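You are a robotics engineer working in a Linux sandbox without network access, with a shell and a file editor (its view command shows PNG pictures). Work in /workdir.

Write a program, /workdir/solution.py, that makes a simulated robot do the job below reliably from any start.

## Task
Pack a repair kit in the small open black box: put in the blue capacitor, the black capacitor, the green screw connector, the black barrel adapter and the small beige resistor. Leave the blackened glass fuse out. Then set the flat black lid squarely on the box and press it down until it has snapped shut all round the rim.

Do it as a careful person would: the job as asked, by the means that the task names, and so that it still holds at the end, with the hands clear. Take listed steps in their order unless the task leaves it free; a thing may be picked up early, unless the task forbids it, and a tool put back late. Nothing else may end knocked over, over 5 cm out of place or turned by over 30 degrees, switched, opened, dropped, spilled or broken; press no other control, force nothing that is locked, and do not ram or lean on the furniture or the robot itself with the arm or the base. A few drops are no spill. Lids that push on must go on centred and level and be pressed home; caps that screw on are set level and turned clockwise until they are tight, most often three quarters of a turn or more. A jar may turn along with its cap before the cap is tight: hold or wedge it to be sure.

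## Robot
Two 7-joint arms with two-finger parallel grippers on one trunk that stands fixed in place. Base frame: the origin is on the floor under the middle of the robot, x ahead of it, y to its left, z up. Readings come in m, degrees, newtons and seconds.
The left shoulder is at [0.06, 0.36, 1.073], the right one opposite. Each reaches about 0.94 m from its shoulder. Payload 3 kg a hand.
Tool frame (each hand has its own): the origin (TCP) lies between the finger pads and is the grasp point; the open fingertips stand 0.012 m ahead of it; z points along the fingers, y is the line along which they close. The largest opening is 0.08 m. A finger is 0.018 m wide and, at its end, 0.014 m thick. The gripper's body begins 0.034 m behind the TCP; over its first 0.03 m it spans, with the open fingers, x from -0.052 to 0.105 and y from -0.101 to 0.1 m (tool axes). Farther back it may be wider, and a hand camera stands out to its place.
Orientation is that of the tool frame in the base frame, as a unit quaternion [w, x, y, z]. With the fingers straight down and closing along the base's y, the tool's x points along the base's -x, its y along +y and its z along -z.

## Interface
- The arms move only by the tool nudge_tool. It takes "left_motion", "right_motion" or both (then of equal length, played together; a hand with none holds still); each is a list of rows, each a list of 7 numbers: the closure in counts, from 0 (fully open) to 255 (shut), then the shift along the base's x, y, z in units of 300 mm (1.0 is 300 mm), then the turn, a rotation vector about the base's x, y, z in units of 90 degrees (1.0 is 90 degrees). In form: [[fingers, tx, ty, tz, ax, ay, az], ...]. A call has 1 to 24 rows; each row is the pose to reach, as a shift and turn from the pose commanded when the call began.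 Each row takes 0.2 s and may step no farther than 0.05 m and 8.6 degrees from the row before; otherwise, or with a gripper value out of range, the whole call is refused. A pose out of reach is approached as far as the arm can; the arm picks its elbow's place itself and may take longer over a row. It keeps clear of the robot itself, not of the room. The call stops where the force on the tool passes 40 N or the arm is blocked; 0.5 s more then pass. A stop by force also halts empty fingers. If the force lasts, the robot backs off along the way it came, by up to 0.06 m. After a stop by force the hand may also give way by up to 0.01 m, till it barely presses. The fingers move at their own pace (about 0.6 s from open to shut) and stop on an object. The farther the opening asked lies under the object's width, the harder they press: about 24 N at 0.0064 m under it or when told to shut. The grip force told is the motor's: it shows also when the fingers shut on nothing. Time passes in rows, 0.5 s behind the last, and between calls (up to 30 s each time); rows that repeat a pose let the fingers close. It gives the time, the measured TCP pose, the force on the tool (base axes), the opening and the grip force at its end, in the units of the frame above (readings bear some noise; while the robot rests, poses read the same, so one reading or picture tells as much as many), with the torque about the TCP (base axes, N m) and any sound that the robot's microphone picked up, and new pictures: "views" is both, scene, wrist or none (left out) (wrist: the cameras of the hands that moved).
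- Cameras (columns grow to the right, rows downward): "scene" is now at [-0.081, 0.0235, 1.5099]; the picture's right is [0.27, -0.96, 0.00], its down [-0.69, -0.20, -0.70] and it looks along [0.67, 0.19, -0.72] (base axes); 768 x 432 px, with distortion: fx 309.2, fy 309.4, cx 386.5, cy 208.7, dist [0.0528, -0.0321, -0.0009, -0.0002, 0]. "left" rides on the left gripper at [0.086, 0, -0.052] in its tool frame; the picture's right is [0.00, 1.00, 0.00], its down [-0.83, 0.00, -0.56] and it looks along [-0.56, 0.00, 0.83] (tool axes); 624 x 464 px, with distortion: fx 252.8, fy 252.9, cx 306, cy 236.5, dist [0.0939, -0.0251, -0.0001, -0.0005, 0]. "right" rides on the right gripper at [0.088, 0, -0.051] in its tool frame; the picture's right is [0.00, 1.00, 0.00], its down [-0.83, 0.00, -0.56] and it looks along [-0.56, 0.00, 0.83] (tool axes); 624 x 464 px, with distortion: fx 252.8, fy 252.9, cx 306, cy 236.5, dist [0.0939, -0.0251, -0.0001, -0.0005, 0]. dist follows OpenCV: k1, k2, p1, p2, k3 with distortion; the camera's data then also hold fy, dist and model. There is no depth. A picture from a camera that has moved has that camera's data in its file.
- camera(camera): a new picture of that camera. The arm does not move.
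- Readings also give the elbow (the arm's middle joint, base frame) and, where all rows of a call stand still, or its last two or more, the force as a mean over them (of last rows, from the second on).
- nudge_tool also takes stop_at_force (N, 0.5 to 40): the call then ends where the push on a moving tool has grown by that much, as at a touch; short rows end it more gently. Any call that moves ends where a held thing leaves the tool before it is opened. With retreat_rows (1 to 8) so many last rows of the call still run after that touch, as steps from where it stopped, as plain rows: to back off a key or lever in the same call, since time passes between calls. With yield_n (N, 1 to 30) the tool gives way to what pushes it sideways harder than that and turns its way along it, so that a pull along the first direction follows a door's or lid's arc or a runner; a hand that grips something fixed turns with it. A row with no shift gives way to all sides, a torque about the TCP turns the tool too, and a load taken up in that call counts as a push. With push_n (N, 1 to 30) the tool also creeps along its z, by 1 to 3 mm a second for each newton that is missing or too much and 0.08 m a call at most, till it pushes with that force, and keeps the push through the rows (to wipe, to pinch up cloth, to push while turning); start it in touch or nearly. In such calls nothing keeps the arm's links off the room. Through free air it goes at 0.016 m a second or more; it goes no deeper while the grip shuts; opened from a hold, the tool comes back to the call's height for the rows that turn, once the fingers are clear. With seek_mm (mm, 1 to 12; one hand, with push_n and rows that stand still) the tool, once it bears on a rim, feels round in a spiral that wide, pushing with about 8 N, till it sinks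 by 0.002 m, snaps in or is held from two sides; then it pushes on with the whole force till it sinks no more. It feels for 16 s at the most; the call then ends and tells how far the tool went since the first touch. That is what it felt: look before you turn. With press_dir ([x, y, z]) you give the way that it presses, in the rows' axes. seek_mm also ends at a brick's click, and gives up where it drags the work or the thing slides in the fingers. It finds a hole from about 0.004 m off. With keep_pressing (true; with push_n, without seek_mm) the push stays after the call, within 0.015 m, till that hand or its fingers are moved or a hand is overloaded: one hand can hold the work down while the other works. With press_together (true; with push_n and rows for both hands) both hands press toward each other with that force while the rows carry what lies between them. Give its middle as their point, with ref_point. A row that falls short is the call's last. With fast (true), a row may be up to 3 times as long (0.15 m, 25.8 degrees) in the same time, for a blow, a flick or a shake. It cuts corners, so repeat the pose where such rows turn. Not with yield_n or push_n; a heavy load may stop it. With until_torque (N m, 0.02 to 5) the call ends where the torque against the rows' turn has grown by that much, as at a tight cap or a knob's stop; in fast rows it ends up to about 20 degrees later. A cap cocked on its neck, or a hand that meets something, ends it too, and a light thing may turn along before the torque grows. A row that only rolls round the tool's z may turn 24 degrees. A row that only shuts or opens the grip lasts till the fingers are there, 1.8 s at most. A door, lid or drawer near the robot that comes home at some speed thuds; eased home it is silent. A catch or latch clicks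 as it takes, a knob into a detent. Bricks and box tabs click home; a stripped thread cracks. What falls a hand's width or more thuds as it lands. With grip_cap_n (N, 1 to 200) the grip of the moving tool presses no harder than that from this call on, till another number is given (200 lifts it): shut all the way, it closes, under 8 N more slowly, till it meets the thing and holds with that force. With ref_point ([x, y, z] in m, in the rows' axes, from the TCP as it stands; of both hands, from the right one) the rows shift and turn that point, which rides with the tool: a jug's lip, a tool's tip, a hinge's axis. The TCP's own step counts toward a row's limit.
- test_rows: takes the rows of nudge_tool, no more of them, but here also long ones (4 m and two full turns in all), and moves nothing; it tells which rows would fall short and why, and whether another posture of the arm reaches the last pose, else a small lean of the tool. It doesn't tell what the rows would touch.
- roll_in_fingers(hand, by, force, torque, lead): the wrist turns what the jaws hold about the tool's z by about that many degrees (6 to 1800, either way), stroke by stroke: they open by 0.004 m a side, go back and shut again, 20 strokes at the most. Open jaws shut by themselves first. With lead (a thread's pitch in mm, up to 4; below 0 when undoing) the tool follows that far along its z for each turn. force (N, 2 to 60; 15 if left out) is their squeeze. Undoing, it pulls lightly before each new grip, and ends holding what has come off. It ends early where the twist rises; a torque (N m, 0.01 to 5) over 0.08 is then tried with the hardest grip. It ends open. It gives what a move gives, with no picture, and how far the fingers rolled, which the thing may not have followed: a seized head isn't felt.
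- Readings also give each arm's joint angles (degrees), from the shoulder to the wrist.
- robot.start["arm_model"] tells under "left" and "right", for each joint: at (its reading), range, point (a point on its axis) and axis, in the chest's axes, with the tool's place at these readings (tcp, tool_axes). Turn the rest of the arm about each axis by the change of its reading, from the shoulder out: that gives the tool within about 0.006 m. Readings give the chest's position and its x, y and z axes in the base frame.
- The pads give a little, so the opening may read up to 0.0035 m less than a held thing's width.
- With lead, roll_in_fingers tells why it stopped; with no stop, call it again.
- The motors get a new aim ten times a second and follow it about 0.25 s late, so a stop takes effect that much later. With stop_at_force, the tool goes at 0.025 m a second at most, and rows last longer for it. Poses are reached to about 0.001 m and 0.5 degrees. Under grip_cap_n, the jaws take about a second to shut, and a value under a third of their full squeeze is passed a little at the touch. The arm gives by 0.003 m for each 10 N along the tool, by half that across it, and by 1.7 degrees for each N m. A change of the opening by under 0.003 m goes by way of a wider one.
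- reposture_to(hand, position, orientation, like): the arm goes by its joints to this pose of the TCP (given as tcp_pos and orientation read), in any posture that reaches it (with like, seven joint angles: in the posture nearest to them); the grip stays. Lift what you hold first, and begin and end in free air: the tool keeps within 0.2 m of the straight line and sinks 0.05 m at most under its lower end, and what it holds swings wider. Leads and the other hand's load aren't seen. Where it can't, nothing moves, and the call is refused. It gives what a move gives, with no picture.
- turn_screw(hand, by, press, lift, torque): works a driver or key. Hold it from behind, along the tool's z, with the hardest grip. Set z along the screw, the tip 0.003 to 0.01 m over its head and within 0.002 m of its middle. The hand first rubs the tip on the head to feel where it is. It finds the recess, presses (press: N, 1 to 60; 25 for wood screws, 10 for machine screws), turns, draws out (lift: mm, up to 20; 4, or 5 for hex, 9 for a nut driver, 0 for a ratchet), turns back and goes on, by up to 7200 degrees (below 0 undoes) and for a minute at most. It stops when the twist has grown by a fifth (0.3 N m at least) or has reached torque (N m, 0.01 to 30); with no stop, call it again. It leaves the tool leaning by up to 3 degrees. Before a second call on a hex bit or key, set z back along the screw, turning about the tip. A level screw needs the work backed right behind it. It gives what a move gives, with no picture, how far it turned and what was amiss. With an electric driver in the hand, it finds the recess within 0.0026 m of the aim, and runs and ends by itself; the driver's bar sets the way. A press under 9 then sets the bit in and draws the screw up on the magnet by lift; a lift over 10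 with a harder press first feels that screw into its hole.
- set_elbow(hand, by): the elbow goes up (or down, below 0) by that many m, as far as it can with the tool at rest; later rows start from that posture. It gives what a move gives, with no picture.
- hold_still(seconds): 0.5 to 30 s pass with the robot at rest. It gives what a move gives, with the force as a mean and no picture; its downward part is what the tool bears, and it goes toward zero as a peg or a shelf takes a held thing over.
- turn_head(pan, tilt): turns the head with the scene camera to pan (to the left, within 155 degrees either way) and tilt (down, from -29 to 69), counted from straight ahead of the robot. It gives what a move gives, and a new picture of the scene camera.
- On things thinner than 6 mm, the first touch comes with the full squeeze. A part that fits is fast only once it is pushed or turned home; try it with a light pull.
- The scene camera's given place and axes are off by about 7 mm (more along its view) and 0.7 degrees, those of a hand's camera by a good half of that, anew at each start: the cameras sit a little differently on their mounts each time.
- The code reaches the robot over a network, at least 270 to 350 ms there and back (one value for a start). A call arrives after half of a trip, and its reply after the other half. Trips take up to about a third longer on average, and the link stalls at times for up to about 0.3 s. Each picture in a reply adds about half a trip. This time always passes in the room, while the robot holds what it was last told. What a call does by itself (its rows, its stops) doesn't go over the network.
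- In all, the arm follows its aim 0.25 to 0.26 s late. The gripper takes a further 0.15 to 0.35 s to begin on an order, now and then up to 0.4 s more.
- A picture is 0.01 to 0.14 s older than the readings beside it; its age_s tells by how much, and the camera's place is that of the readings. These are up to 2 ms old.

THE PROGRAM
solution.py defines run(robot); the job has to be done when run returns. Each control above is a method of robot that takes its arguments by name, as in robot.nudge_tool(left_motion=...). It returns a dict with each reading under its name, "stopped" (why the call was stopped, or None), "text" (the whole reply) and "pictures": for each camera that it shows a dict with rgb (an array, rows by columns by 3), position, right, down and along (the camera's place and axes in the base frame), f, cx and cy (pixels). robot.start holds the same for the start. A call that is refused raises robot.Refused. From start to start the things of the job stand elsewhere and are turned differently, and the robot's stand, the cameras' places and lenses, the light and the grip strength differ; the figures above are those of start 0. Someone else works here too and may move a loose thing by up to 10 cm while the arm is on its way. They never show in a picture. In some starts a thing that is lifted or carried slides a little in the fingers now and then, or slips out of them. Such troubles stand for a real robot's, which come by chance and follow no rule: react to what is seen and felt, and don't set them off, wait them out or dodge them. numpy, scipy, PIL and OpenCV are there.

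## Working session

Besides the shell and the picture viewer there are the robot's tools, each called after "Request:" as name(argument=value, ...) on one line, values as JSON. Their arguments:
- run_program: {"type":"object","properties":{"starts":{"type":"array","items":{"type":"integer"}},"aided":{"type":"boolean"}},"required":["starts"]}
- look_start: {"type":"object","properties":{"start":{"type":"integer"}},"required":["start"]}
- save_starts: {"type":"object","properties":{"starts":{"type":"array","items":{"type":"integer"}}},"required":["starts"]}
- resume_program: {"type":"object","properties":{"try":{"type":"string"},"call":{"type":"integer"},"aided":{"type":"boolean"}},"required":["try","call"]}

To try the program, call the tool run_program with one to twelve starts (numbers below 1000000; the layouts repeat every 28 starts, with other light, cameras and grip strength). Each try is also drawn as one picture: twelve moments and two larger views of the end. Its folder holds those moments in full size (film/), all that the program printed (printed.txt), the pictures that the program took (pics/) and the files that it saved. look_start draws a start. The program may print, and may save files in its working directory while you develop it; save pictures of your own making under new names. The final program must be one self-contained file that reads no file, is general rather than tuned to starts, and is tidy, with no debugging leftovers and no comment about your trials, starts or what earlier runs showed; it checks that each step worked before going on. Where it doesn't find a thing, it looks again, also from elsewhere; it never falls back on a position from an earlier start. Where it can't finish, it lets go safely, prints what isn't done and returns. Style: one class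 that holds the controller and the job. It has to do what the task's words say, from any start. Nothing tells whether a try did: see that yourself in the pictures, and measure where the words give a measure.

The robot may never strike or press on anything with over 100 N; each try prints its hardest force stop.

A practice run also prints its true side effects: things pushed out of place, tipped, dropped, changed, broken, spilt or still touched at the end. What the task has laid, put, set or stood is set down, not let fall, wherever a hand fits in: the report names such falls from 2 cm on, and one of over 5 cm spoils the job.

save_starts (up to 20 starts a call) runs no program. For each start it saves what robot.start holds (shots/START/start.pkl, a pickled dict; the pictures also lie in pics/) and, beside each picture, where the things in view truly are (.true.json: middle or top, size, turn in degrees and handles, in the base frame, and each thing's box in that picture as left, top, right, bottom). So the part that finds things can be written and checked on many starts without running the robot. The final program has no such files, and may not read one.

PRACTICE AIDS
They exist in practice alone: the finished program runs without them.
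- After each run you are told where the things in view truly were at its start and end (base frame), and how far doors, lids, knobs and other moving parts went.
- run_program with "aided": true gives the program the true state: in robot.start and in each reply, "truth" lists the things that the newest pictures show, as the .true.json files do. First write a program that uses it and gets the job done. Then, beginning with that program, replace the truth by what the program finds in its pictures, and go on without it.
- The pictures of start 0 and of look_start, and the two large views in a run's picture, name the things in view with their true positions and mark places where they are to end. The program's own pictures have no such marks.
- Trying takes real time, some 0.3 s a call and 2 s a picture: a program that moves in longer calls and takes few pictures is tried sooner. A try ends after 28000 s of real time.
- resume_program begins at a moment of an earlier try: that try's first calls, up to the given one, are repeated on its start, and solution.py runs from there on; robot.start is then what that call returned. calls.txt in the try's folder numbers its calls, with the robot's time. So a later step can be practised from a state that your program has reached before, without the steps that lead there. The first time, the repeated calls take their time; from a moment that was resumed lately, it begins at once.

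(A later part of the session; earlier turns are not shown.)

View /workdir/tmp/a.png

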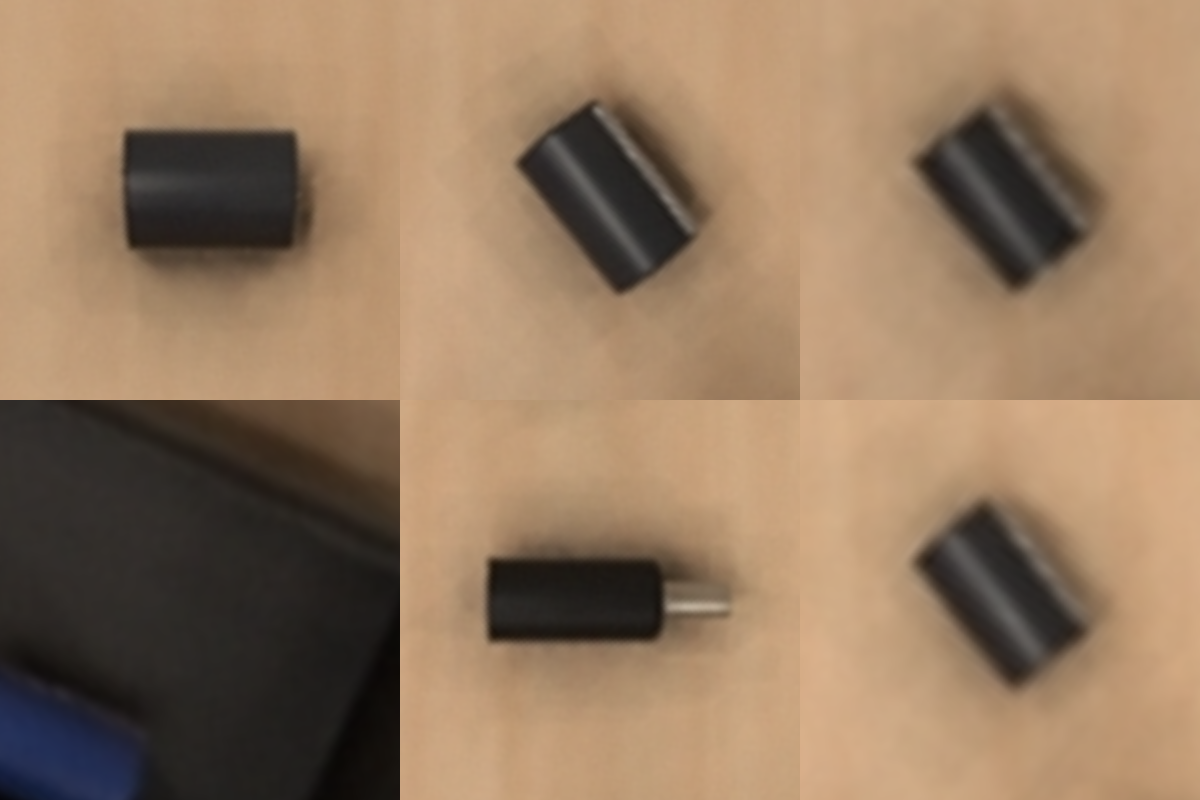

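```bash
cd /workdir && cat src/00_head.py src/10_geo.py src/20_see.py
```

```text
"""Pack the repair kit into the project box and snap the lid shut."""

from contextlib import suppress
from itertools import product
from types import SimpleNamespace as Record

import cv2
import numpy as np
from scipy import ndimage
from scipy.optimize import linear_sum_assignment
from scipy.spatial.transform import Rotation


class KitPacker:
    """Finds the things with the hand cameras, packs the box and closes it.

    Lengths are in metres and angles in degrees. A pose is [x, y, z, yaw, pitch, roll]; at zero
    angles the fingers point down and the camera is on the robot's side. A thing's place is
    [x, y, z, yaw], with pitch and roll if it leans: z is its underside, and its own x runs along it.
    A step that fails raises RuntimeError; what is held is then put back and the step begun anew.
    """

    # The parts in the order of packing, each with the spot in the box (x, y, yaw) that suits it.
    PARTS = {"blue capacitor": (-0.003, 0.02, 0), "black capacitor": (-0.003, -0.02, 0),
             "screw connector": (-0.004, 0.0, 90), "barrel adapter": (0.022, 0.0, 0),
             "resistor": (-0.027, 0.0, 0)}
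    # size: length, width and height of the body; span: the length that leads or a tip may take.
    SHAPES = {
        "blue capacitor": Record(colour="blue", size=(0.025, 0.0155, 0.0155), span=0.025, round=True),
        "black capacitor": Record(colour="black", size=(0.025, 0.0155, 0.0155), span=0.025, round=True),
        "screw connector": Record(colour="green", size=(0.016, 0.010, 0.011), span=0.016, round=False),
        "barrel adapter": Record(colour="black", size=(0.026, 0.0127, 0.0127), span=0.046, round=True),
        "resistor": Record(colour="beige", size=(0.022, 0.009, 0.009), span=0.034, round=False),
        "fuse": Record(colour="black", size=(0.024, 0.006, 0.006), span=0.034, round=True),
        "box": Record(colour=None, size=(0.0994, 0.0674, 0.033), span=0.100, round=False),
        "lid": Record(colour=None, size=(0.0994, 0.0674, 0.0042), span=0.100, round=False),
    }
    WALL, FLOOR = 0.0025, 0.004
    KNOB = Record(x=-0.025, size=(0.018, 0.023), top=0.009)

    UP = np.array([0.0, 0.0, 1.0])
    RISE = np.array([0.0, 0.0, 1.0, 0.0, 0.0, 0.0])
    FINGERS_DOWN = np.diag([-1.0, 1.0, -1.0])
    OPEN, TIP = 0.08, 0.012
    # Corners of a pad as its camera sees them: tool axes, y counted from the pad's face.
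    PAD = np.array([[9, 9.5, 9], [9, -1.1, 8.8], [-4, 0.5, 11.5], [-9, 0.8, 10.5], [-9, 0.7, -0.6],
                    [-9, 0.5, -5.9], [-9, 8.6, -6.3], [9, 9.7, -5.6]]) / 1000
    # Tool z and the finger's thickness there.
    FINGER = ((0.012, 0.014), (0.003, 0.0152), (-0.006, 0.0165), (-0.011, 0.0185),
              (-0.016, 0.0213), (-0.025, 0.025), (-0.034, 0.029))
    # The work space begins this far ahead; the box and the lid are used within this range of a shoulder.
    NEAREST, RANGE = 0.47, 0.768
    # Camera places for searching: x, y to the hand's own side, and height over the table.
    VIEWPOINTS = ((0.72, 0.14, 0.33), (0.80, 0.03, 0.27), (0.58, 0.03, 0.3), (0.60, 0.28, 0.3),
                  (0.88, 0.25, 0.3))
    ATTEMPTS, TIME_ALLOWED = 5, 1200

    def __init__(self, robot):
        self.robot, start = robot, robot.start
        self.clock, self.deadline = start["clock"], start["clock"] + self.TIME_ALLOWED
        self.table = None
        self.places = {}    # where each thing was last seen on the table
        self.contents = {}  # places of the packed parts, in the box's frame
        self.missed = []    # poses at which a grip has failed
        self.fallen = None  # the lid's load record, while it may lie on the box unfastened
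        self.troubled = self.box_ready = self.snapped = False
        self.arms = []
        for hand, side in (("right", -1), ("left", 1)):
            joint = np.dot(start["arm_model"][hand]["point"][0], start["chest axes"])
            self.arms.append(Record(hand=hand, side=side, shoulder=start["chest position"] + joint,
                                    rest=list(start[f"{hand}_joint angles"]),
                                    closure=0, load=None, parked=False))
        self.note(start)
        for arm in self.arms:
            picture, tool = start["pictures"][arm.hand], self.tool_axes(arm.pose)
            arm.axes = arm.given_axes = tool.T @ self.camera_axes(picture)
            arm.eye = arm.given_eye = (picture["position"] - arm.pose[:3]) @ tool

    # ------------------------------------------------------------------ geometry

    @staticmethod
    def turn(yaw, pitch=0.0, roll=0.0):
        """Rotation matrix from degrees about z, then the new y, then the new x."""
        angles = np.stack(np.broadcast_arrays(yaw, pitch, roll), axis=-1)
        return Rotation.from_euler("ZYX", angles, degrees=True).as_matrix()

    @staticmethod
    def wrap(angle, period=360):
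        """The equivalent angle nearest to zero."""
        return (angle + period / 2) % period - period / 2

    @staticmethod
    def apart(a, b):
        """Level distance between points, places or poses."""
        return np.linalg.norm(a[..., :2] - b[..., :2], axis=-1)

    @staticmethod
    def cuboid(xs, ys, zs):
        """All combinations of the given coordinates, as points."""
        return np.stack(np.meshgrid(xs, ys, zs, indexing="ij"), -1).reshape(-1, 3).astype(float)

    def tool_axes(self, pose):
        """The tool's axes at one pose or many, as the columns of a rotation matrix."""
        return self.turn(*pose[..., 3:].T) @ self.FINGERS_DOWN

    def pose_of(self, position, tool):
        """The pose with this position and these tool axes."""
        return np.r_[position, Rotation.from_matrix(tool @ self.FINGERS_DOWN).as_euler("ZYX", degrees=True)]

    def placed(self, points, place):
        """Points of a thing's own frame in the base frame."""
        return points @ self.turn(*place[3:]).T + place[:3]

    def body(self, name):
        """Points that span a thing's body, in its own frame."""
        shape = self.SHAPES[name]
        length, width, height = shape.size
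        if not shape.round:
            return self.cuboid((-length / 2, length / 2), (-width / 2, width / 2), (0, height))
        return np.array([[x, np.cos(a) * width / 2, (1 + np.sin(a)) * height / 2]
                         for x in (-length / 2, length / 2) for a in np.radians(range(0, 360, 30))])

    def bulk(self, name):
        """Points all through the room that a thing may take, in its own frame."""
        shape = self.SHAPES[name]
        xs, ys = (np.linspace(-size / 2, size / 2, 2 + int(size / 0.007))
                  for size in (shape.span, shape.size[1]))
        return self.cuboid(xs, ys, (0, shape.size[2]))

    def fingers(self, opening):
        """Points all through each of the two fingers, in the tool frame."""
        one = np.vstack([self.cuboid(np.linspace(-0.009, 0.009, 4),
                                     opening / 2 + np.linspace(0, thickness, 4), [z])
                         for z, thickness in self.FINGER])
        return np.array([one, one * [1, -1, 1]])

    def clearance(self, points, places, but=None):
        """How far a set of points, or each of many sets, keeps from the things at some places."""
        least = np.full(points.shape[:-2], 0.1)
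        for name in places.keys() - {but}:
            shape, place = self.SHAPES[name], places[name]
            own = np.abs((points - place[:3]) @ self.turn(*place[3:]))
            beyond = own - [shape.span / 2, shape.size[1] / 2, shape.size[2]]
            least = np.minimum(least, beyond.max(-1).min(-1))
        return least

    def strain(self, arm, pose):
        """How far a pose lies beyond an arm's reach, and beyond the range that its wrist turns."""
        x, y, z = np.einsum("...i,...ij->j...", arm.shoulder - pose[..., :3], self.tool_axes(pose))
        stretch = np.hypot(np.hypot(x, y) - 0.088, z + 0.207) - 0.7194
        return stretch, np.abs(self.wrap(np.degrees(np.arctan2(y, x)) + 45 * arm.side)) - 150

    @staticmethod
    def bearing(arm, point):
        """The direction from an arm's shoulder to a point."""
        x, y = point[:2] - arm.shoulder[:2]
        return np.degrees(np.arctan2(y, x))

    def wound(self, arm, pose):
        """The same pose with its yaw counted within the range that the wrist turns."""
        middle = self.bearing(arm, pose) - 45 * arm.side
        return np.r_[pose[:3], middle + self.wrap(pose[3] - middle), pose[4:]]

    # ------------------------------------------------------------------ pictures

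    @staticmethod
    def camera_axes(picture):
        """A picture's right, down and viewing direction as a rotation matrix."""
        axes = np.array([picture["right"], picture["down"], picture["along"]]).T
        return Rotation.from_matrix(axes).as_matrix()

    @staticmethod
    def project(view, points):
        """Pixels of base-frame points."""
        q = (points - view.eye) @ view.axes
        n = q[..., :2] / np.maximum(q[..., 2:], 1e-3)
        k1, k2, p1, p2, k3 = view.dist
        r2 = np.minimum((n * n).sum(-1, keepdims=True), 2.6)
        n = (n * (1 + r2 * (k1 + r2 * (k2 + r2 * k3)) + 2 * (n @ [p2, p1])[..., None])
             + r2 * [p2, p1])
        return n * view.lens.diagonal()[:2] + view.lens[:2, 2]

    @staticmethod
    def unproject(view, pixels, z):
        """Points at height z that the pixels show."""
        flat = np.asarray(pixels, float).reshape(-1, 1, 2)
        n = cv2.undistortPoints(flat, view.lens, view.dist)[:, 0]
        rays = np.c_[n, np.ones(len(n))] @ view.axes.T
        return view.eye + rays * ((z - view.eye[2]) / np.minimum(rays[:, 2:], -1e-3))

    @staticmethod
    def sample(image, pixels, outside=0.0):
        """Values of a picture at fractional pixels."""
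        return ndimage.map_coordinates(image.astype(np.float32, copy=False),
                                       np.moveaxis(pixels[..., ::-1], -1, 0), order=1, cval=outside)

    @staticmethod
    def outline(view, points, spacing, phase=0.5):
        """Points along the outline of a convex body as a view sees it, and their directions."""
        q = (points - view.eye) @ view.axes
        flat = q[:, :2] / np.maximum(q[:, 2:], 1e-3)
        ring = points[cv2.convexHull(flat.astype(np.float32), returnPoints=False)[:, 0]]
        spots, ways = [], []
        for a, b in zip(ring, np.roll(ring, -1, 0)):
            length = np.linalg.norm(b - a)
            count = max(1, round(length / spacing))
            spots.append(a + np.outer((np.arange(count) + phase) / count, b - a))
            ways.append(np.tile((b - a) / length, (count, 1)))
        return np.vstack(spots), np.vstack(ways)

    def silhouette(self, view, points, grow=0):
        """Mask of the pixels that a convex body covers, grown by some pixels."""
        mask = np.zeros(view.grey.shape, np.uint8)
        if ((points - view.eye) @ view.axes[:, 2]).min() > 0.005:
            ring = self.project(view, self.outline(view, points, 0.004, 0.0)[0])
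            ring = np.round(np.clip(ring, -2000, 2000) * 16).astype(np.int32)
            cv2.fillPoly(mask, [ring], 1, shift=4)
            if grow:
                cv2.polylines(mask, [ring], True, 1, 2 * grow, shift=4)
        return mask > 0

    def make_view(self, arm, picture):
        """A hand camera's picture with its corrected place and its colours sorted."""
        tool = self.camera_axes(picture) @ arm.given_axes.T
        tcp = picture["position"] - tool @ arm.given_eye
        colours = cv2.GaussianBlur(picture["rgb"].astype(np.float32), (0, 0), 0.7)
        view = Record(tool=tool, tcp=tcp, eye=tcp + tool @ arm.eye, axes=tool @ arm.axes,
                      dist=np.array(picture["dist"]), grey=colours.mean(2),
                      lens=np.array([[picture["f"], 0, picture["cx"]],
                                     [0, picture["fy"], picture["cy"]], [0, 0, 1]]))
        view.hidden = np.ones(view.grey.shape, bool)
        view.hidden[2:int(picture["cy"] + 0.77 * picture["fy"]), 2:-2] = False
        for finger in self.fingers(arm.width - 0.002):
            view.hidden |= self.silhouette(view, finger * [1.2, 1, 1] @ tool.T + tcp, 4)
        self.sort_colours(view, colours)
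        return view

    @staticmethod
    def sort_colours(view, colours):
        """Mark the wood, and the colours of the things as they differ from the wood."""
        slopes = np.diff(np.log(cv2.GaussianBlur(colours, (0, 0), 0.7) + 8), axis=2)
        warm = (slopes.max(2) < -0.04) & ~view.hidden
        if warm.mean() < 0.02:
            raise RuntimeError("the table is not in view")
        view.bright = np.percentile(view.grey[warm], 70)
        usual = np.median(slopes[warm & (view.grey > 0.55 * view.bright)], axis=0)
        tint = slopes[..., 0] - slopes[..., 1] * usual[0] / usual[1]
        view.wood = (warm & (view.grey > 0.4 * view.bright) & (np.abs(tint) < 0.05)
                     & (np.abs(slopes.sum(2) / usual.sum() - 1) < 0.5))
        weight = view.wood + np.float32(1e-3)
        light = (cv2.blur(weight * np.where(view.wood, view.grey, view.bright), (61, 61))
                 / cv2.blur(weight, (61, 61)))
        red, green, blue = np.moveaxis(colours, 2, 0) / light
        view.masks = {"blue": (blue - red > 0.05) & (blue > 1.25 * green),
                      "green": (green - red > 0.02) & (tint > 0.15)}
        plain = ~ndimage.binary_dilation(view.masks["blue"] | view.masks["green"], iterations=3)
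        view.masks["beige"] = (tint > 0.055) & (green > 0.35) & plain
        view.masks["black"] = (view.grey < 0.45 * light) & plain
        view.contrast = {"blue": -red, "green": 3 * (green - red * np.exp(usual[0])),
                         "beige": 6 * tint, "black": -view.grey / light}

    def edges(self, view, points, reach, spacing, above):
        """Look across a dark body's expected outline, above some height, for its edge.

        Gives the outline points that are in plain view, their outward directions in the
        picture, the edge pixels, and which of those are true edges.
        """
        spots, ways = self.outline(view, points, spacing)
        at = self.project(view, spots)
        along = self.project(view, spots + 1e-4 * ways) - at
        out = along[:, ::-1] * [1, -1] / (np.linalg.norm(along, axis=1, keepdims=True) + 1e-12)
        clear = (self.sample(view.hidden, np.array([at, at + 3 * out]), 1.0).sum(0) == 0) & (spots[:, 2] > above)
        spots, at, out = spots[clear], at[clear], out[clear]
        steps = np.arange(-reach - 2.5, reach + 2.6, 0.5)
        line = self.sample(view.grey, at[:, None] + steps[:, None] * out[:, None], np.nan)
        rise = np.nan_to_num(line[:, 6:-4] - line[:, 4:-6])
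        leaves_dark = line[:, :-10] < 0.6 * line[:, 10:]
        peak = np.argmax(rise * leaves_dark, 1).clip(1, rise.shape[1] - 2)
        rows = np.arange(len(at))
        a, b, c = rise[rows, peak - 1], rise[rows, peak], rise[rows, peak + 1]
        shift = steps[peak + 5] + 0.25 * np.clip((a - c) / np.minimum(a - 2 * b + c, -1e-6), -2, 2)
        found = at + shift[:, None] * out
        true = (leaves_dark[rows, peak] & (line[rows, peak + 10] > 0.33 * view.bright)
                & (self.sample(view.hidden, found, 1.0) == 0))
        return spots, out, found, true

    def align(self, view, bodies, pivot, freedom, reaches, spacing=0.002, above=0.0):
        """Move dark convex bodies as one until their outlines lie on the edges seen.

        freedom: how far the shift (m) and the turn about the pivot (rad) may be expected to go.
        reaches: how many pixels to search in each round. Gives the turn, the shift and, for
        each visible outline point, whether it lies on an edge.
        """
        def moved(points, x):
            return (points - pivot) @ Rotation.from_rotvec(x[3:]).as_matrix().T + pivot + x[:3]

        freedom = np.maximum(freedom, 1e-7)
        x = np.zeros(6)
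        for reach in reaches:
            seen = [self.edges(view, moved(body, x), reach, spacing, above) for body in bodies]
            spots, out, found, true = (np.concatenate(column) for column in zip(*seen))
            spots = (spots - pivot - x[:3]) @ Rotation.from_rotvec(x[3:]).as_matrix() + pivot
            gap, *nudged = (((self.project(view, moved(spots, x + nudge)) - found) * out).sum(1)
                            for nudge in 1e-6 * np.eye(7, 6, -1))
            slope = (np.array(nudged) - gap).T * 1e6 * freedom
            step = np.zeros(6)
            for _ in range(8):
                weight = 2 * true / (1 + ((gap + slope @ step) / (0.25 * reach)) ** 2)
                step = -np.linalg.solve(slope.T * weight @ slope + np.eye(6),
                                        slope.T * weight @ gap + x / freedom)
            x = x + step * freedom
        hits = true & (np.abs(gap + slope @ step) < 1.3)
        return Rotation.from_rotvec(x[3:]).as_matrix(), x[:3], hits

    # ------------------------------------------------------------------ recognising

    def calibrate(self, arm, views):
        """Correct a camera's mount from where it sees the open pads; tell whether that worked."""
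        view = Record(**vars(views[-1]))
        view.grey = np.max([v.grey for v in views], axis=0)
        view.hidden = np.zeros_like(view.hidden)
        pad = self.PAD + [0, arm.width / 2, 0]
        pads = [pad * [1, side, 1] @ view.tool.T + view.tcp for side in (1, -1)]
        turn, shift, hits = self.align(view, pads, view.eye, [0.005] * 3 + [0.004] * 3,
                                       (24, 16, 10, 6, 3, 2, 2), 0.0005)
        if hits.mean() < 0.75:
            return False
        arm.eye = (view.eye - shift @ turn - view.tcp) @ view.tool
        arm.axes = view.tool.T @ turn.T @ view.axes
        return True

    def estimate_table(self, views):
        """The height at which two views of the table agree best."""
        middle = np.mean([v.eye + 0.45 * v.axes[:, 2] for v in views], axis=0)
        span = np.arange(-0.2, 0.2, 0.004)
        grid = self.cuboid(middle[0] + span, middle[1] + span, [0])
        logs = [np.log(v.grey + 20) for v in views]
        details = [np.where(v.hidden, 0, cv2.GaussianBlur(log, (0, 0), 2.5) - cv2.blur(log, (31, 31)))
                   for v, log in zip(views, logs)]

        def agreement(z):
            a, b = (self.sample(d, self.project(v, grid + z * self.UP)) for v, d in zip(views, details))
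            return a @ b / (np.linalg.norm(a) * np.linalg.norm(b) + 1e-6)

        return max(min(v.tcp[2] for v in views) - np.arange(0.08, 0.45, 0.003), key=agreement)

    def bare(self, view, name, place):
        """The share of bare wood where a view should show a thing."""
        shown = self.silhouette(view, self.placed(self.body(name), place))
        shown = ndimage.binary_erosion(shown, iterations=2) & ~view.hidden
        return view.wood[shown].sum() / max(shown.sum(), 1)

    def fit_slab(self, view, name, place, least):
        """Fit the box or the lid to the edges near a place: the place, and the share that fits.

        At least this share of the outline counts as due. The foot of the box is lost in shadow.
        """
        corners = self.placed(self.body(name), place)
        above = place[2] + (0.012 if name == "box" else -0.01)
        turn, shift, hits = self.align(view, [corners], corners.mean(0), [0.01, 0.01, 0.0003, 0, 0, 0.1],
                                       (16, 8, 4, 2), above=above)
        fitted = place[:4] + [*shift[:2], 0, np.degrees(np.arctan2(turn[1, 0], turn[0, 0]))]
        due = max(len(hits), least * (self.outline(view, corners, 0.002)[0][:, 2] > above).sum())
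        return fitted, hits.sum() / due * (self.bare(view, name, fitted) < 0.04)

    def guess_slab(self, view, name, level, least):
        """Up to three places at some level where a dark patch is shaped like the box or the lid."""
        length, width, height = self.SHAPES[name].size
        cell, radius = 0.004, 1.3 * (view.eye[2] - self.table)
        span = np.arange(-radius, radius, cell)
        grid = self.cuboid(view.eye[0] + span, view.eye[1] + span, [level + 0.8 * height])
        signs = np.where(view.hidden, 0, view.masks["black"] * 1.0 - view.wood)
        plan = self.sample(signs, self.project(view, grid)).reshape(len(span), -1)
        patch = self.cuboid(*[np.arange(-18, 19) * cell] * 2, [0])
        yaws, scores = np.arange(0, 180, 6), []
        for yaw in yaws:
            beyond = (np.abs(patch @ self.turn(yaw))[:, :2] - [length / 2, width / 2]).max(1)
            kernel = np.select([beyond < 0, beyond < 0.009], [1.0, -1.0]).reshape(37, 37)
            scores.append(cv2.filter2D(plan, -1, kernel / np.abs(kernel).sum(),
                                       borderType=cv2.BORDER_CONSTANT).ravel())
        best, turned = np.max(scores, 0), yaws[np.argmax(scores, 0)]
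        for _ in range(3):
            k = best.argmax()
            if best[k] > least:
                yield np.r_[grid[k, :2], level, turned[k]]
            best[self.apart(grid, grid[k]) < 0.06] = 0

    def find_slab(self, view, name):
        """The best match for the box or the lid on the table: its place, and the share that fits."""
        if name in self.places:
            place, share = self.fit_slab(view, name, self.places[name], 0.35)
            if share > 0.72:
                return place, share
        fits = [self.fit_slab(view, name, guess, 0.85) for guess in self.guess_slab(view, name, self.table, 0.4)]
        return max(fits, key=lambda fit: fit[1], default=(None, 0.0))

    def fit_fallen_lid(self, view):
        """The place of a lid that lies beside the box, leans against it or lies on its rim."""
        box, height = self.places["box"], self.SHAPES["box"].size[2]
        view = Record(**vars(view))
        view.hidden = view.hidden | self.silhouette(view, self.placed(self.body("box"), box), 2)
        fits = [(15, box + [0, 0, height, 0])]
        for rise, lean in ((0, 0), (height, 0), (0.6 * height, 0.4)):
            for guess in self.guess_slab(view, "lid", self.table + rise, 0.1):
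                hinge = np.cross(self.UP, guess[:3] - box[:3]) / max(self.apart(guess, box), 1e-6)
                axes = Rotation.from_rotvec(lean * hinge).as_matrix() @ self.turn(guess[3])
                turn, shift, hits = self.align(view, [self.body("lid") @ axes.T + guess[:3]], guess[:3],
                                               [0.01, 0.01, 0.005 * lean, 0.4 * lean, 0.4 * lean, 0.1],
                                               (16, 12, 8, 6, 4, 2, 2))
                place = self.pose_of(guess[:3] + shift, turn @ axes @ self.FINGERS_DOWN)
                hover = abs(self.placed(self.body("lid"), place)[:, 2].min() - self.table) if lean else 0
                if self.apart(place, box) < 0.2 and self.bare(view, "lid", place) < 0.05:
                    fits.append((hits.sum() - 0.5 * (~hits).sum() - 15 * lean - 2000 * hover, place))
        return max(fits, key=lambda fit: fit[0])[1]

    def fit_part(self, view, name, pixel, unknown):
        """Match a small thing's outline to the edges round a pixel: its place, and how well it fits."""
        shape, cell, half = self.SHAPES[name], 0.00033, 110
        level = self.table + shape.size[2] / 2
        spot = self.unproject(view, pixel, level)[0]
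        span = np.arange(-half, half + 1) * cell
        pixels = self.project(view, self.cuboid(spot[0] + span, spot[1] + span, [level]))
        plan = self.sample(view.contrast[shape.colour], pixels)
        plan[self.sample(unknown, pixels, 1.0) > 0] = np.nan
        yaws, ways = np.arange(0, 180, 3), self.turn(np.arange(0, 360, 7.5))[:, :2, 0]
        rays = self.body(name) @ self.turn(yaws).transpose(0, 2, 1) + [*spot[:2], self.table] - view.eye
        shown = (view.eye + rays * (level - view.eye[2]) / rays[..., 2:] - spot)[..., :2]
        radii = ((shown @ ways.T).max(1)[..., None] / np.maximum(ways @ ways.T, 1e-3)).min(1)
        blur = 1.3 * np.linalg.norm(spot - view.eye) / view.lens[0, 0]
        offsets = self.cuboid(*[range(-12, 13, 2)] * 2, [0])[:, :2]

        def values(radii):
            cells = np.clip(np.round(radii[..., None] * ways / cell), 12 - half, half - 12) + half
            return plan[np.int32(cells @ [len(span), 1] + (offsets @ [len(span), 1])[:, None, None])]

        full = max(np.nanpercentile(plan, 98) - np.nanmedian(plan), 0.4)
        steps = (values(radii - blur) - values(radii + blur)) / full
        scores = np.nan_to_num(np.sqrt(steps.clip(0, 1)), nan=0.35).mean(2)
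        offset, yaw = np.unravel_index(scores.argmax(), scores.shape)
        return np.r_[spot[:2] + offsets[offset] * cell, self.table, yaws[yaw]], scores.max()

    def blobs(self, view, colour, covered):
        """Middle pixels of the patches of a colour that may be small things lying on the table."""
        mask = ndimage.binary_opening(ndimage.binary_closing(view.masks[colour]) & ~covered)
        _, labels, stats, middles = cv2.connectedComponentsWithStats(mask.astype(np.uint8))
        middles = np.nan_to_num(middles)
        spots = self.unproject(view, middles, self.table)
        depths = (spots - view.eye) @ view.axes[:, 2]
        areas = stats[:, cv2.CC_STAT_AREA] * (depths / view.lens[0, 0]) ** 2
        rings = self.project(view, spots[:, None] + 0.028 * self.turn(np.arange(0, 360, 15))[:, :, 0])
        foreign = ~(view.wood | view.masks["blue"] | view.hidden | covered)
        likely = ((areas > 4e-5) & (areas < 1.2e-3) & (self.sample(foreign, rings).mean(1) < 0.45)
                  & (self.apart(spots, view.eye) < 1.3 * (view.eye[2] - self.table))
                  & (spots[:, 0] > self.NEAREST))
        likely[labels[ndimage.binary_dilation(view.hidden)]] = False
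        return middles[likely][:8]

    def scan(self, view):
        """The places of all the things that a view shows on the table.

        They are noted if the camera is right above the thing, or if it is new or has moved.
        """
        found, covered = {}, np.zeros_like(view.hidden)

        def fits_in(name, place):
            return self.clearance(place[None, :3], found) > self.SHAPES[name].size[1] / 3

        def accept(name, place):
            known = self.places.setdefault(name, place)
            place[3] = known[3] + self.wrap(place[3] - known[3], 180)
            if self.apart(place, view.eye) < 0.03 or self.apart(place, known) > 0.006:
                self.places[name] = place
            found[name] = place
            covered[self.silhouette(view, self.placed(self.body(name), place), 2)] = True

        held = [arm.load.name for arm in self.arms if arm.load]
        slabs = {name: self.find_slab(view, name) for name in ("box", "lid") if name not in held}
        for name, (place, share) in sorted(slabs.items(), key=lambda slab: -slab[1][1]):
            if share > 0.68 and fits_in(name, place):
                accept(name, place)
        for colour in view.masks:
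            names = [name for name, shape in self.SHAPES.items() if shape.colour == colour]
            fits = [[self.fit_part(view, name, pixel, view.hidden | covered) for name in names]
                    for pixel in self.blobs(view, colour, covered)]
            gains = np.reshape([max(score - 0.45, 0) ** 2 * fits_in(name, place) for row in fits
                                for name, (place, score) in zip(names, row)], (-1, len(names)))
            pairs = zip(*linear_sum_assignment(gains, maximize=True))
            for row, k in sorted(pairs, key=lambda pair: -gains[pair]):
                name, place = names[k], fits[row][k][0]
                if gains[row, k] > gains[row].max() / 2 and name not in held and fits_in(name, place):
                    accept(name, place)
        return found

    def orient_lid(self, view):
        """Turn the lid's own frame so that its knob lies where the view shows it."""
        length, width = self.KNOB.size
        area = self.cuboid(self.KNOB.x + np.linspace(-0.65, 0.65, 40) * length,
                           np.linspace(-0.65, 0.65, 40) * width, [0.7 * self.KNOB.top])
        relief = ndimage.gaussian_gradient_magnitude(view.grey, 1.2)

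        def roughness(place):
            return self.sample(relief, self.project(view, self.placed(area, place))).mean()

        place = self.places["lid"]
        self.places["lid"] = max(place, np.r_[place[:3], place[3] + 180, -place[4:]], key=roughness)
```

```bash
cd /workdir && cat src/30_move.py
```

```text
    # ------------------------------------------------------------------ moving

    def call(self, control, **arguments):
        """Use one of the robot's controls and note what it reads."""
        if self.clock > self.deadline:
            raise TimeoutError("the time allowed has run out")
        try:
            reply = getattr(self.robot, control)(**arguments)
        except self.robot.Refused as refusal:
            raise RuntimeError(f"the robot refused: {refusal}") from refusal
        self.note(reply)
        return reply

    def note(self, reply):
        """Keep a reply's readings, and listen for the lid."""
        self.clock = reply.get("clock", self.clock)
        self.snapped |= any("heard" in line and "snap" in line for line in reply["text"].splitlines())
        for arm in self.arms:
            if f"{arm.hand}_tcp_pos" in reply:
                tool = Rotation.from_quat(np.roll(reply[f"{arm.hand}_orientation"], -1)).as_matrix()
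                arm.pose = self.wound(arm, self.pose_of(reply[f"{arm.hand}_tcp_pos"], tool))
                arm.width = reply[f"{arm.hand}_gripper_width"]
                arm.contorted = (np.abs(reply[f"{arm.hand}_joint angles"])[:5:2] > [100, 100, 140]).any()

    def nudge(self, arm, steps, touch=None):
        """Play shifts and turns; with touch (N), stop at a contact and tell whether there was one."""
        arguments = {f"{arm.hand}_motion": [[arm.closure, *step] for step in np.round(steps, 6).tolist()]}
        if touch:
            arguments["stop_at_force"] = touch
        stopped = self.call("nudge_tool", **arguments)["stopped"]
        if arm.load and arm.width < arm.load.width / 2:
            name = arm.load.name
            self.note_fall(arm)
            raise RuntimeError(f"the {name} has slipped out")
        if stopped and not (touch and "as was asked" in stopped):
            raise RuntimeError(f"the {arm.hand} hand was stopped: {stopped}")
        return bool(stopped)

    def move(self, arm, pose, step=0.024, touch=None):
        """Go straight to a pose, or as near as the arm reaches; tell whether it touched."""
        way = self.wound(arm, pose) - arm.pose
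        count = int(max(np.linalg.norm(way[:3]) / step, np.linalg.norm(way[3:]) / 7)) + 1
        path = arm.pose + np.outer(np.linspace(0, 1, count + 1), way)
        for _ in range(3):
            excess = np.maximum(self.strain(arm, path[1:])[0] + 0.002, 0) / self.apart(path[1:], arm.shoulder)
            path[1:, :2] -= excess[:, None] * (path[1:, :2] - arm.shoulder[:2])
        for first in range(0, count, 24):
            origin, poses = path[first], path[first + 1:first + 25]
            turns = Rotation.from_matrix(self.tool_axes(poses) @ self.tool_axes(origin).T).as_rotvec()
            if self.nudge(arm, np.c_[(poses - origin)[:, :3] / 0.3, turns / (np.pi / 2)], touch):
                return True
            miss = arm.pose - poses[-1]
            if np.linalg.norm(miss[:3]) > 0.008 or np.abs(self.wrap(miss[3:])).max() > 4:
                raise RuntimeError(f"the {arm.hand} hand has not arrived")
        return False

    def settle(self, arm, pose, tolerance):
        """Come to a nearby pose, to within a level distance if the arm can."""
        for _ in range(3):
            if self.apart(pose, arm.pose) < tolerance and abs(self.wrap(pose[3] - arm.pose[3])) < 700 * tolerance:
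                return
            self.move(arm, pose)
        if self.apart(pose, arm.pose) > 0.004:
            raise RuntimeError(f"the {arm.hand} hand falls short of its aim")

    def lower(self, arm, pose, beyond=0.0):
        """Come down on a pose, or feel the way to some depth beyond it; tell whether it touched."""
        if not beyond:
            return self.move(arm, pose, 0.0035, touch=4)
        way = pose - arm.pose
        near = pose - np.r_[way[:3] * min(0.004 / np.linalg.norm(way[:3]), 1), 0, 0, 0]
        return self.lower(arm, near) or self.move(arm, pose - beyond * self.RISE, 0.001, touch=3)

    def set_opening(self, arm, opening, wait=True):
        """Open or shut the fingers, at once or during the next move."""
        arm.closure = int(np.clip(round(255 * (1 - opening / self.OPEN)), 0, 255))
        if wait:
            self.nudge(arm, np.zeros((1, 6)))

    def carried(self, arm, points):
        """Points of the held thing's own frame in the tool frame."""
        return points @ arm.load.axes.T + arm.load.origin

    def safe_height(self, arm, pose):
        """The height at which a hand that is turned like this, and its load, pass over the box."""
        points = self.fingers(0)[0]
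        if arm.load:
            points = np.vstack([points, self.carried(arm, self.bulk(arm.load.name))])
        tallest = self.SHAPES["box"].size[2] + self.KNOB.top * self.snapped
        return self.table + tallest + 0.011 - (points @ self.tool_axes(pose)[2]).min()

    def over(self, arm, pose):
        """The pose from which the hand comes in along its fingers."""
        along = self.tool_axes(pose)[:, 2]
        return pose + np.r_[along * max(self.safe_height(arm, pose) - pose[2], 0.01) / along[2], 0, 0, 0]

    def rise(self, arm, height):
        """Go straight up to a height, if the hand is lower."""
        if arm.pose[2] < height - 0.004:
            self.move(arm, np.r_[arm.pose[:2], height, arm.pose[3:]], 0.012)

    def travel(self, arm, pose, opening=None):
        """Go to a pose over the top of all things, with the other hand out of the way."""
        for other in self.arms:
            if other is not arm:
                self.park(other)
        arm.parked = False
        height = max(self.safe_height(arm, arm.pose), self.safe_height(arm, pose))
        self.rise(arm, height)
        if opening:
            self.set_opening(arm, opening, wait=False)
        self.move(arm, np.r_[pose[:2], max(pose[2], height), pose[3:]], 0.016 if arm.load else 0.024)

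    def park(self, arm):
        """Take a hand up and to its own side; a contorted arm goes there by way of its first posture."""
        spot = np.array([0.5, 0.38 * arm.side, self.table + 0.24])
        if arm.contorted:
            with suppress(RuntimeError):
                self.rise(arm, self.table + 0.13)
            self.call("reposture_to", hand=arm.hand, position=spot.tolist(), orientation=[0, 0, 1, 0], like=arm.rest)
        if not arm.parked:
            yaw = arm.pose[3] - self.bearing(arm, arm.pose) + self.bearing(arm, spot)
            self.rise(arm, self.table + 0.09)
            self.move(arm, np.r_[spot, yaw, 0, 0])
            arm.parked = True

    # ------------------------------------------------------------------ looking

    def picture(self, arm):
        """A new picture from an arm's camera."""
        return self.call("camera", camera=arm.hand)["pictures"][arm.hand]

    def look(self, arm):
        """What an arm's camera shows past the fingers and their load."""
        view = self.make_view(arm, self.picture(arm))
        if arm.load:
            view.hidden |= self.silhouette(view, self.carried(arm, self.bulk(arm.load.name))
                                           @ view.tool.T + view.tcp, 6)
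        return view

    def go_look(self, arm, x, y, height):
        """Put an arm's camera over a spot, looking straight down past the open fingers.

        The fingers then slant. They point sideways, and outward only where the reach needs it,
        since the wrist is ill-behaved in line with the forearm.
        """
        if arm.contorted:
            self.park(arm)
        eye = np.array([x, y, self.table + height])
        outward = np.interp(self.apart(eye, arm.shoulder), (0.76, 0.92), (110, 160))
        pose = np.r_[eye, self.bearing(arm, eye) - outward * arm.side, 34, 0]
        pose[:3] -= self.tool_axes(pose) @ arm.eye
        self.travel(arm, pose, self.OPEN)

    def viewer(self, place):
        """The arm to look at a place with: the one at work, unless the other is much nearer."""
        return min(self.arms, key=lambda arm: self.apart(place, arm.shoulder) + 0.1 * arm.parked)

    def inspect(self, name, arm=None):
        """Follow a thing from its last place till it is seen from close above; give that view or None."""
        close = 0.17 if name in self.PARTS else 0.2
        height = close
        for _ in range(4):
            guess = self.places[name]
            viewer = arm or self.viewer(guess)
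            self.go_look(viewer, *guess[:2], height)
            view = self.look(viewer)
            if name in self.scan(view):
                if height == close and self.apart(self.places[name], guess) < 0.02:
                    return view
                height = close
            elif height == close:
                height = 0.32
            else:
                break
        return None

    def find(self, name, arm=None):
        """A close view of a thing; where it is not at its last place, search the table for it."""
        view = name in self.places and self.inspect(name, arm)
        for viewer, (x, y, height) in product(sorted(self.arms, key=lambda a: a.parked), self.VIEWPOINTS):
            if not view:
                self.go_look(viewer, x, y * viewer.side, height)
                view = name in self.scan(self.look(viewer)) and self.inspect(name, arm)
        if not view:
            raise RuntimeError(f"the {name} is not to be found")
        return view

    def glance(self, arm, name):
        """Take a last look at a thing before reaching for it; give its place as it seems from here."""
        place, view = self.places[name], self.look(arm)
        found = self.scan(view)
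        if name not in found and self.bare(view, name, place) > (0.4 if name in self.PARTS else 0.05):
            raise RuntimeError(f"the {name} is no longer where it was")
        return found.get(name, place)

    def feel_table(self, arm, view):
        """Find the table's exact height by touching a bare spot near the middle of a view."""
        room = ndimage.distance_transform_edt(view.wood)
        rows, columns = np.indices(room.shape)
        merit = np.minimum(room, 45) - 0.1 * np.hypot(columns - view.lens[0, 2], rows - view.lens[1, 2])
        spot = self.unproject(view, np.unravel_index(merit.argmax(), merit.shape)[::-1], self.table)[0]
        pose = np.r_[spot + self.TIP * self.UP, self.bearing(arm, spot) - 150 * arm.side, 0, 0]
        self.travel(arm, pose + 0.07 * self.RISE, 0.02)
        if self.bare(self.look(arm), "resistor", np.r_[spot, pose[3] + 90]) < 0.8:
            raise RuntimeError("the spot to feel the table at is not bare")
        if not self.move(arm, pose - 0.04 * self.RISE, 0.003, touch=3):
            raise RuntimeError("the table is not where it seemed to be")
        self.move(arm, arm.pose + 0.004 * self.RISE)
        if not self.move(arm, arm.pose - 0.008 * self.RISE, 0.0008, touch=2.5):
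            raise RuntimeError("the table is not where it was felt")
        self.table = arm.pose[2] - self.TIP - 0.0003

    def explore(self):
        """True up both hand cameras, feel the table and note what lies on it."""
        for arm in self.arms:
            pictures = []
            for x, y, height in self.VIEWPOINTS:
                self.go_look(arm, x, y * arm.side, height)
                pictures.append(self.picture(arm))
                if len(pictures) > 1 and self.calibrate(arm, [self.make_view(arm, p) for p in pictures]):
                    break
            views = [self.make_view(arm, picture) for picture in pictures]
            if arm is self.arms[0]:
                self.feel_table(arm, views[0])
            for view in views:
                self.scan(view)
```

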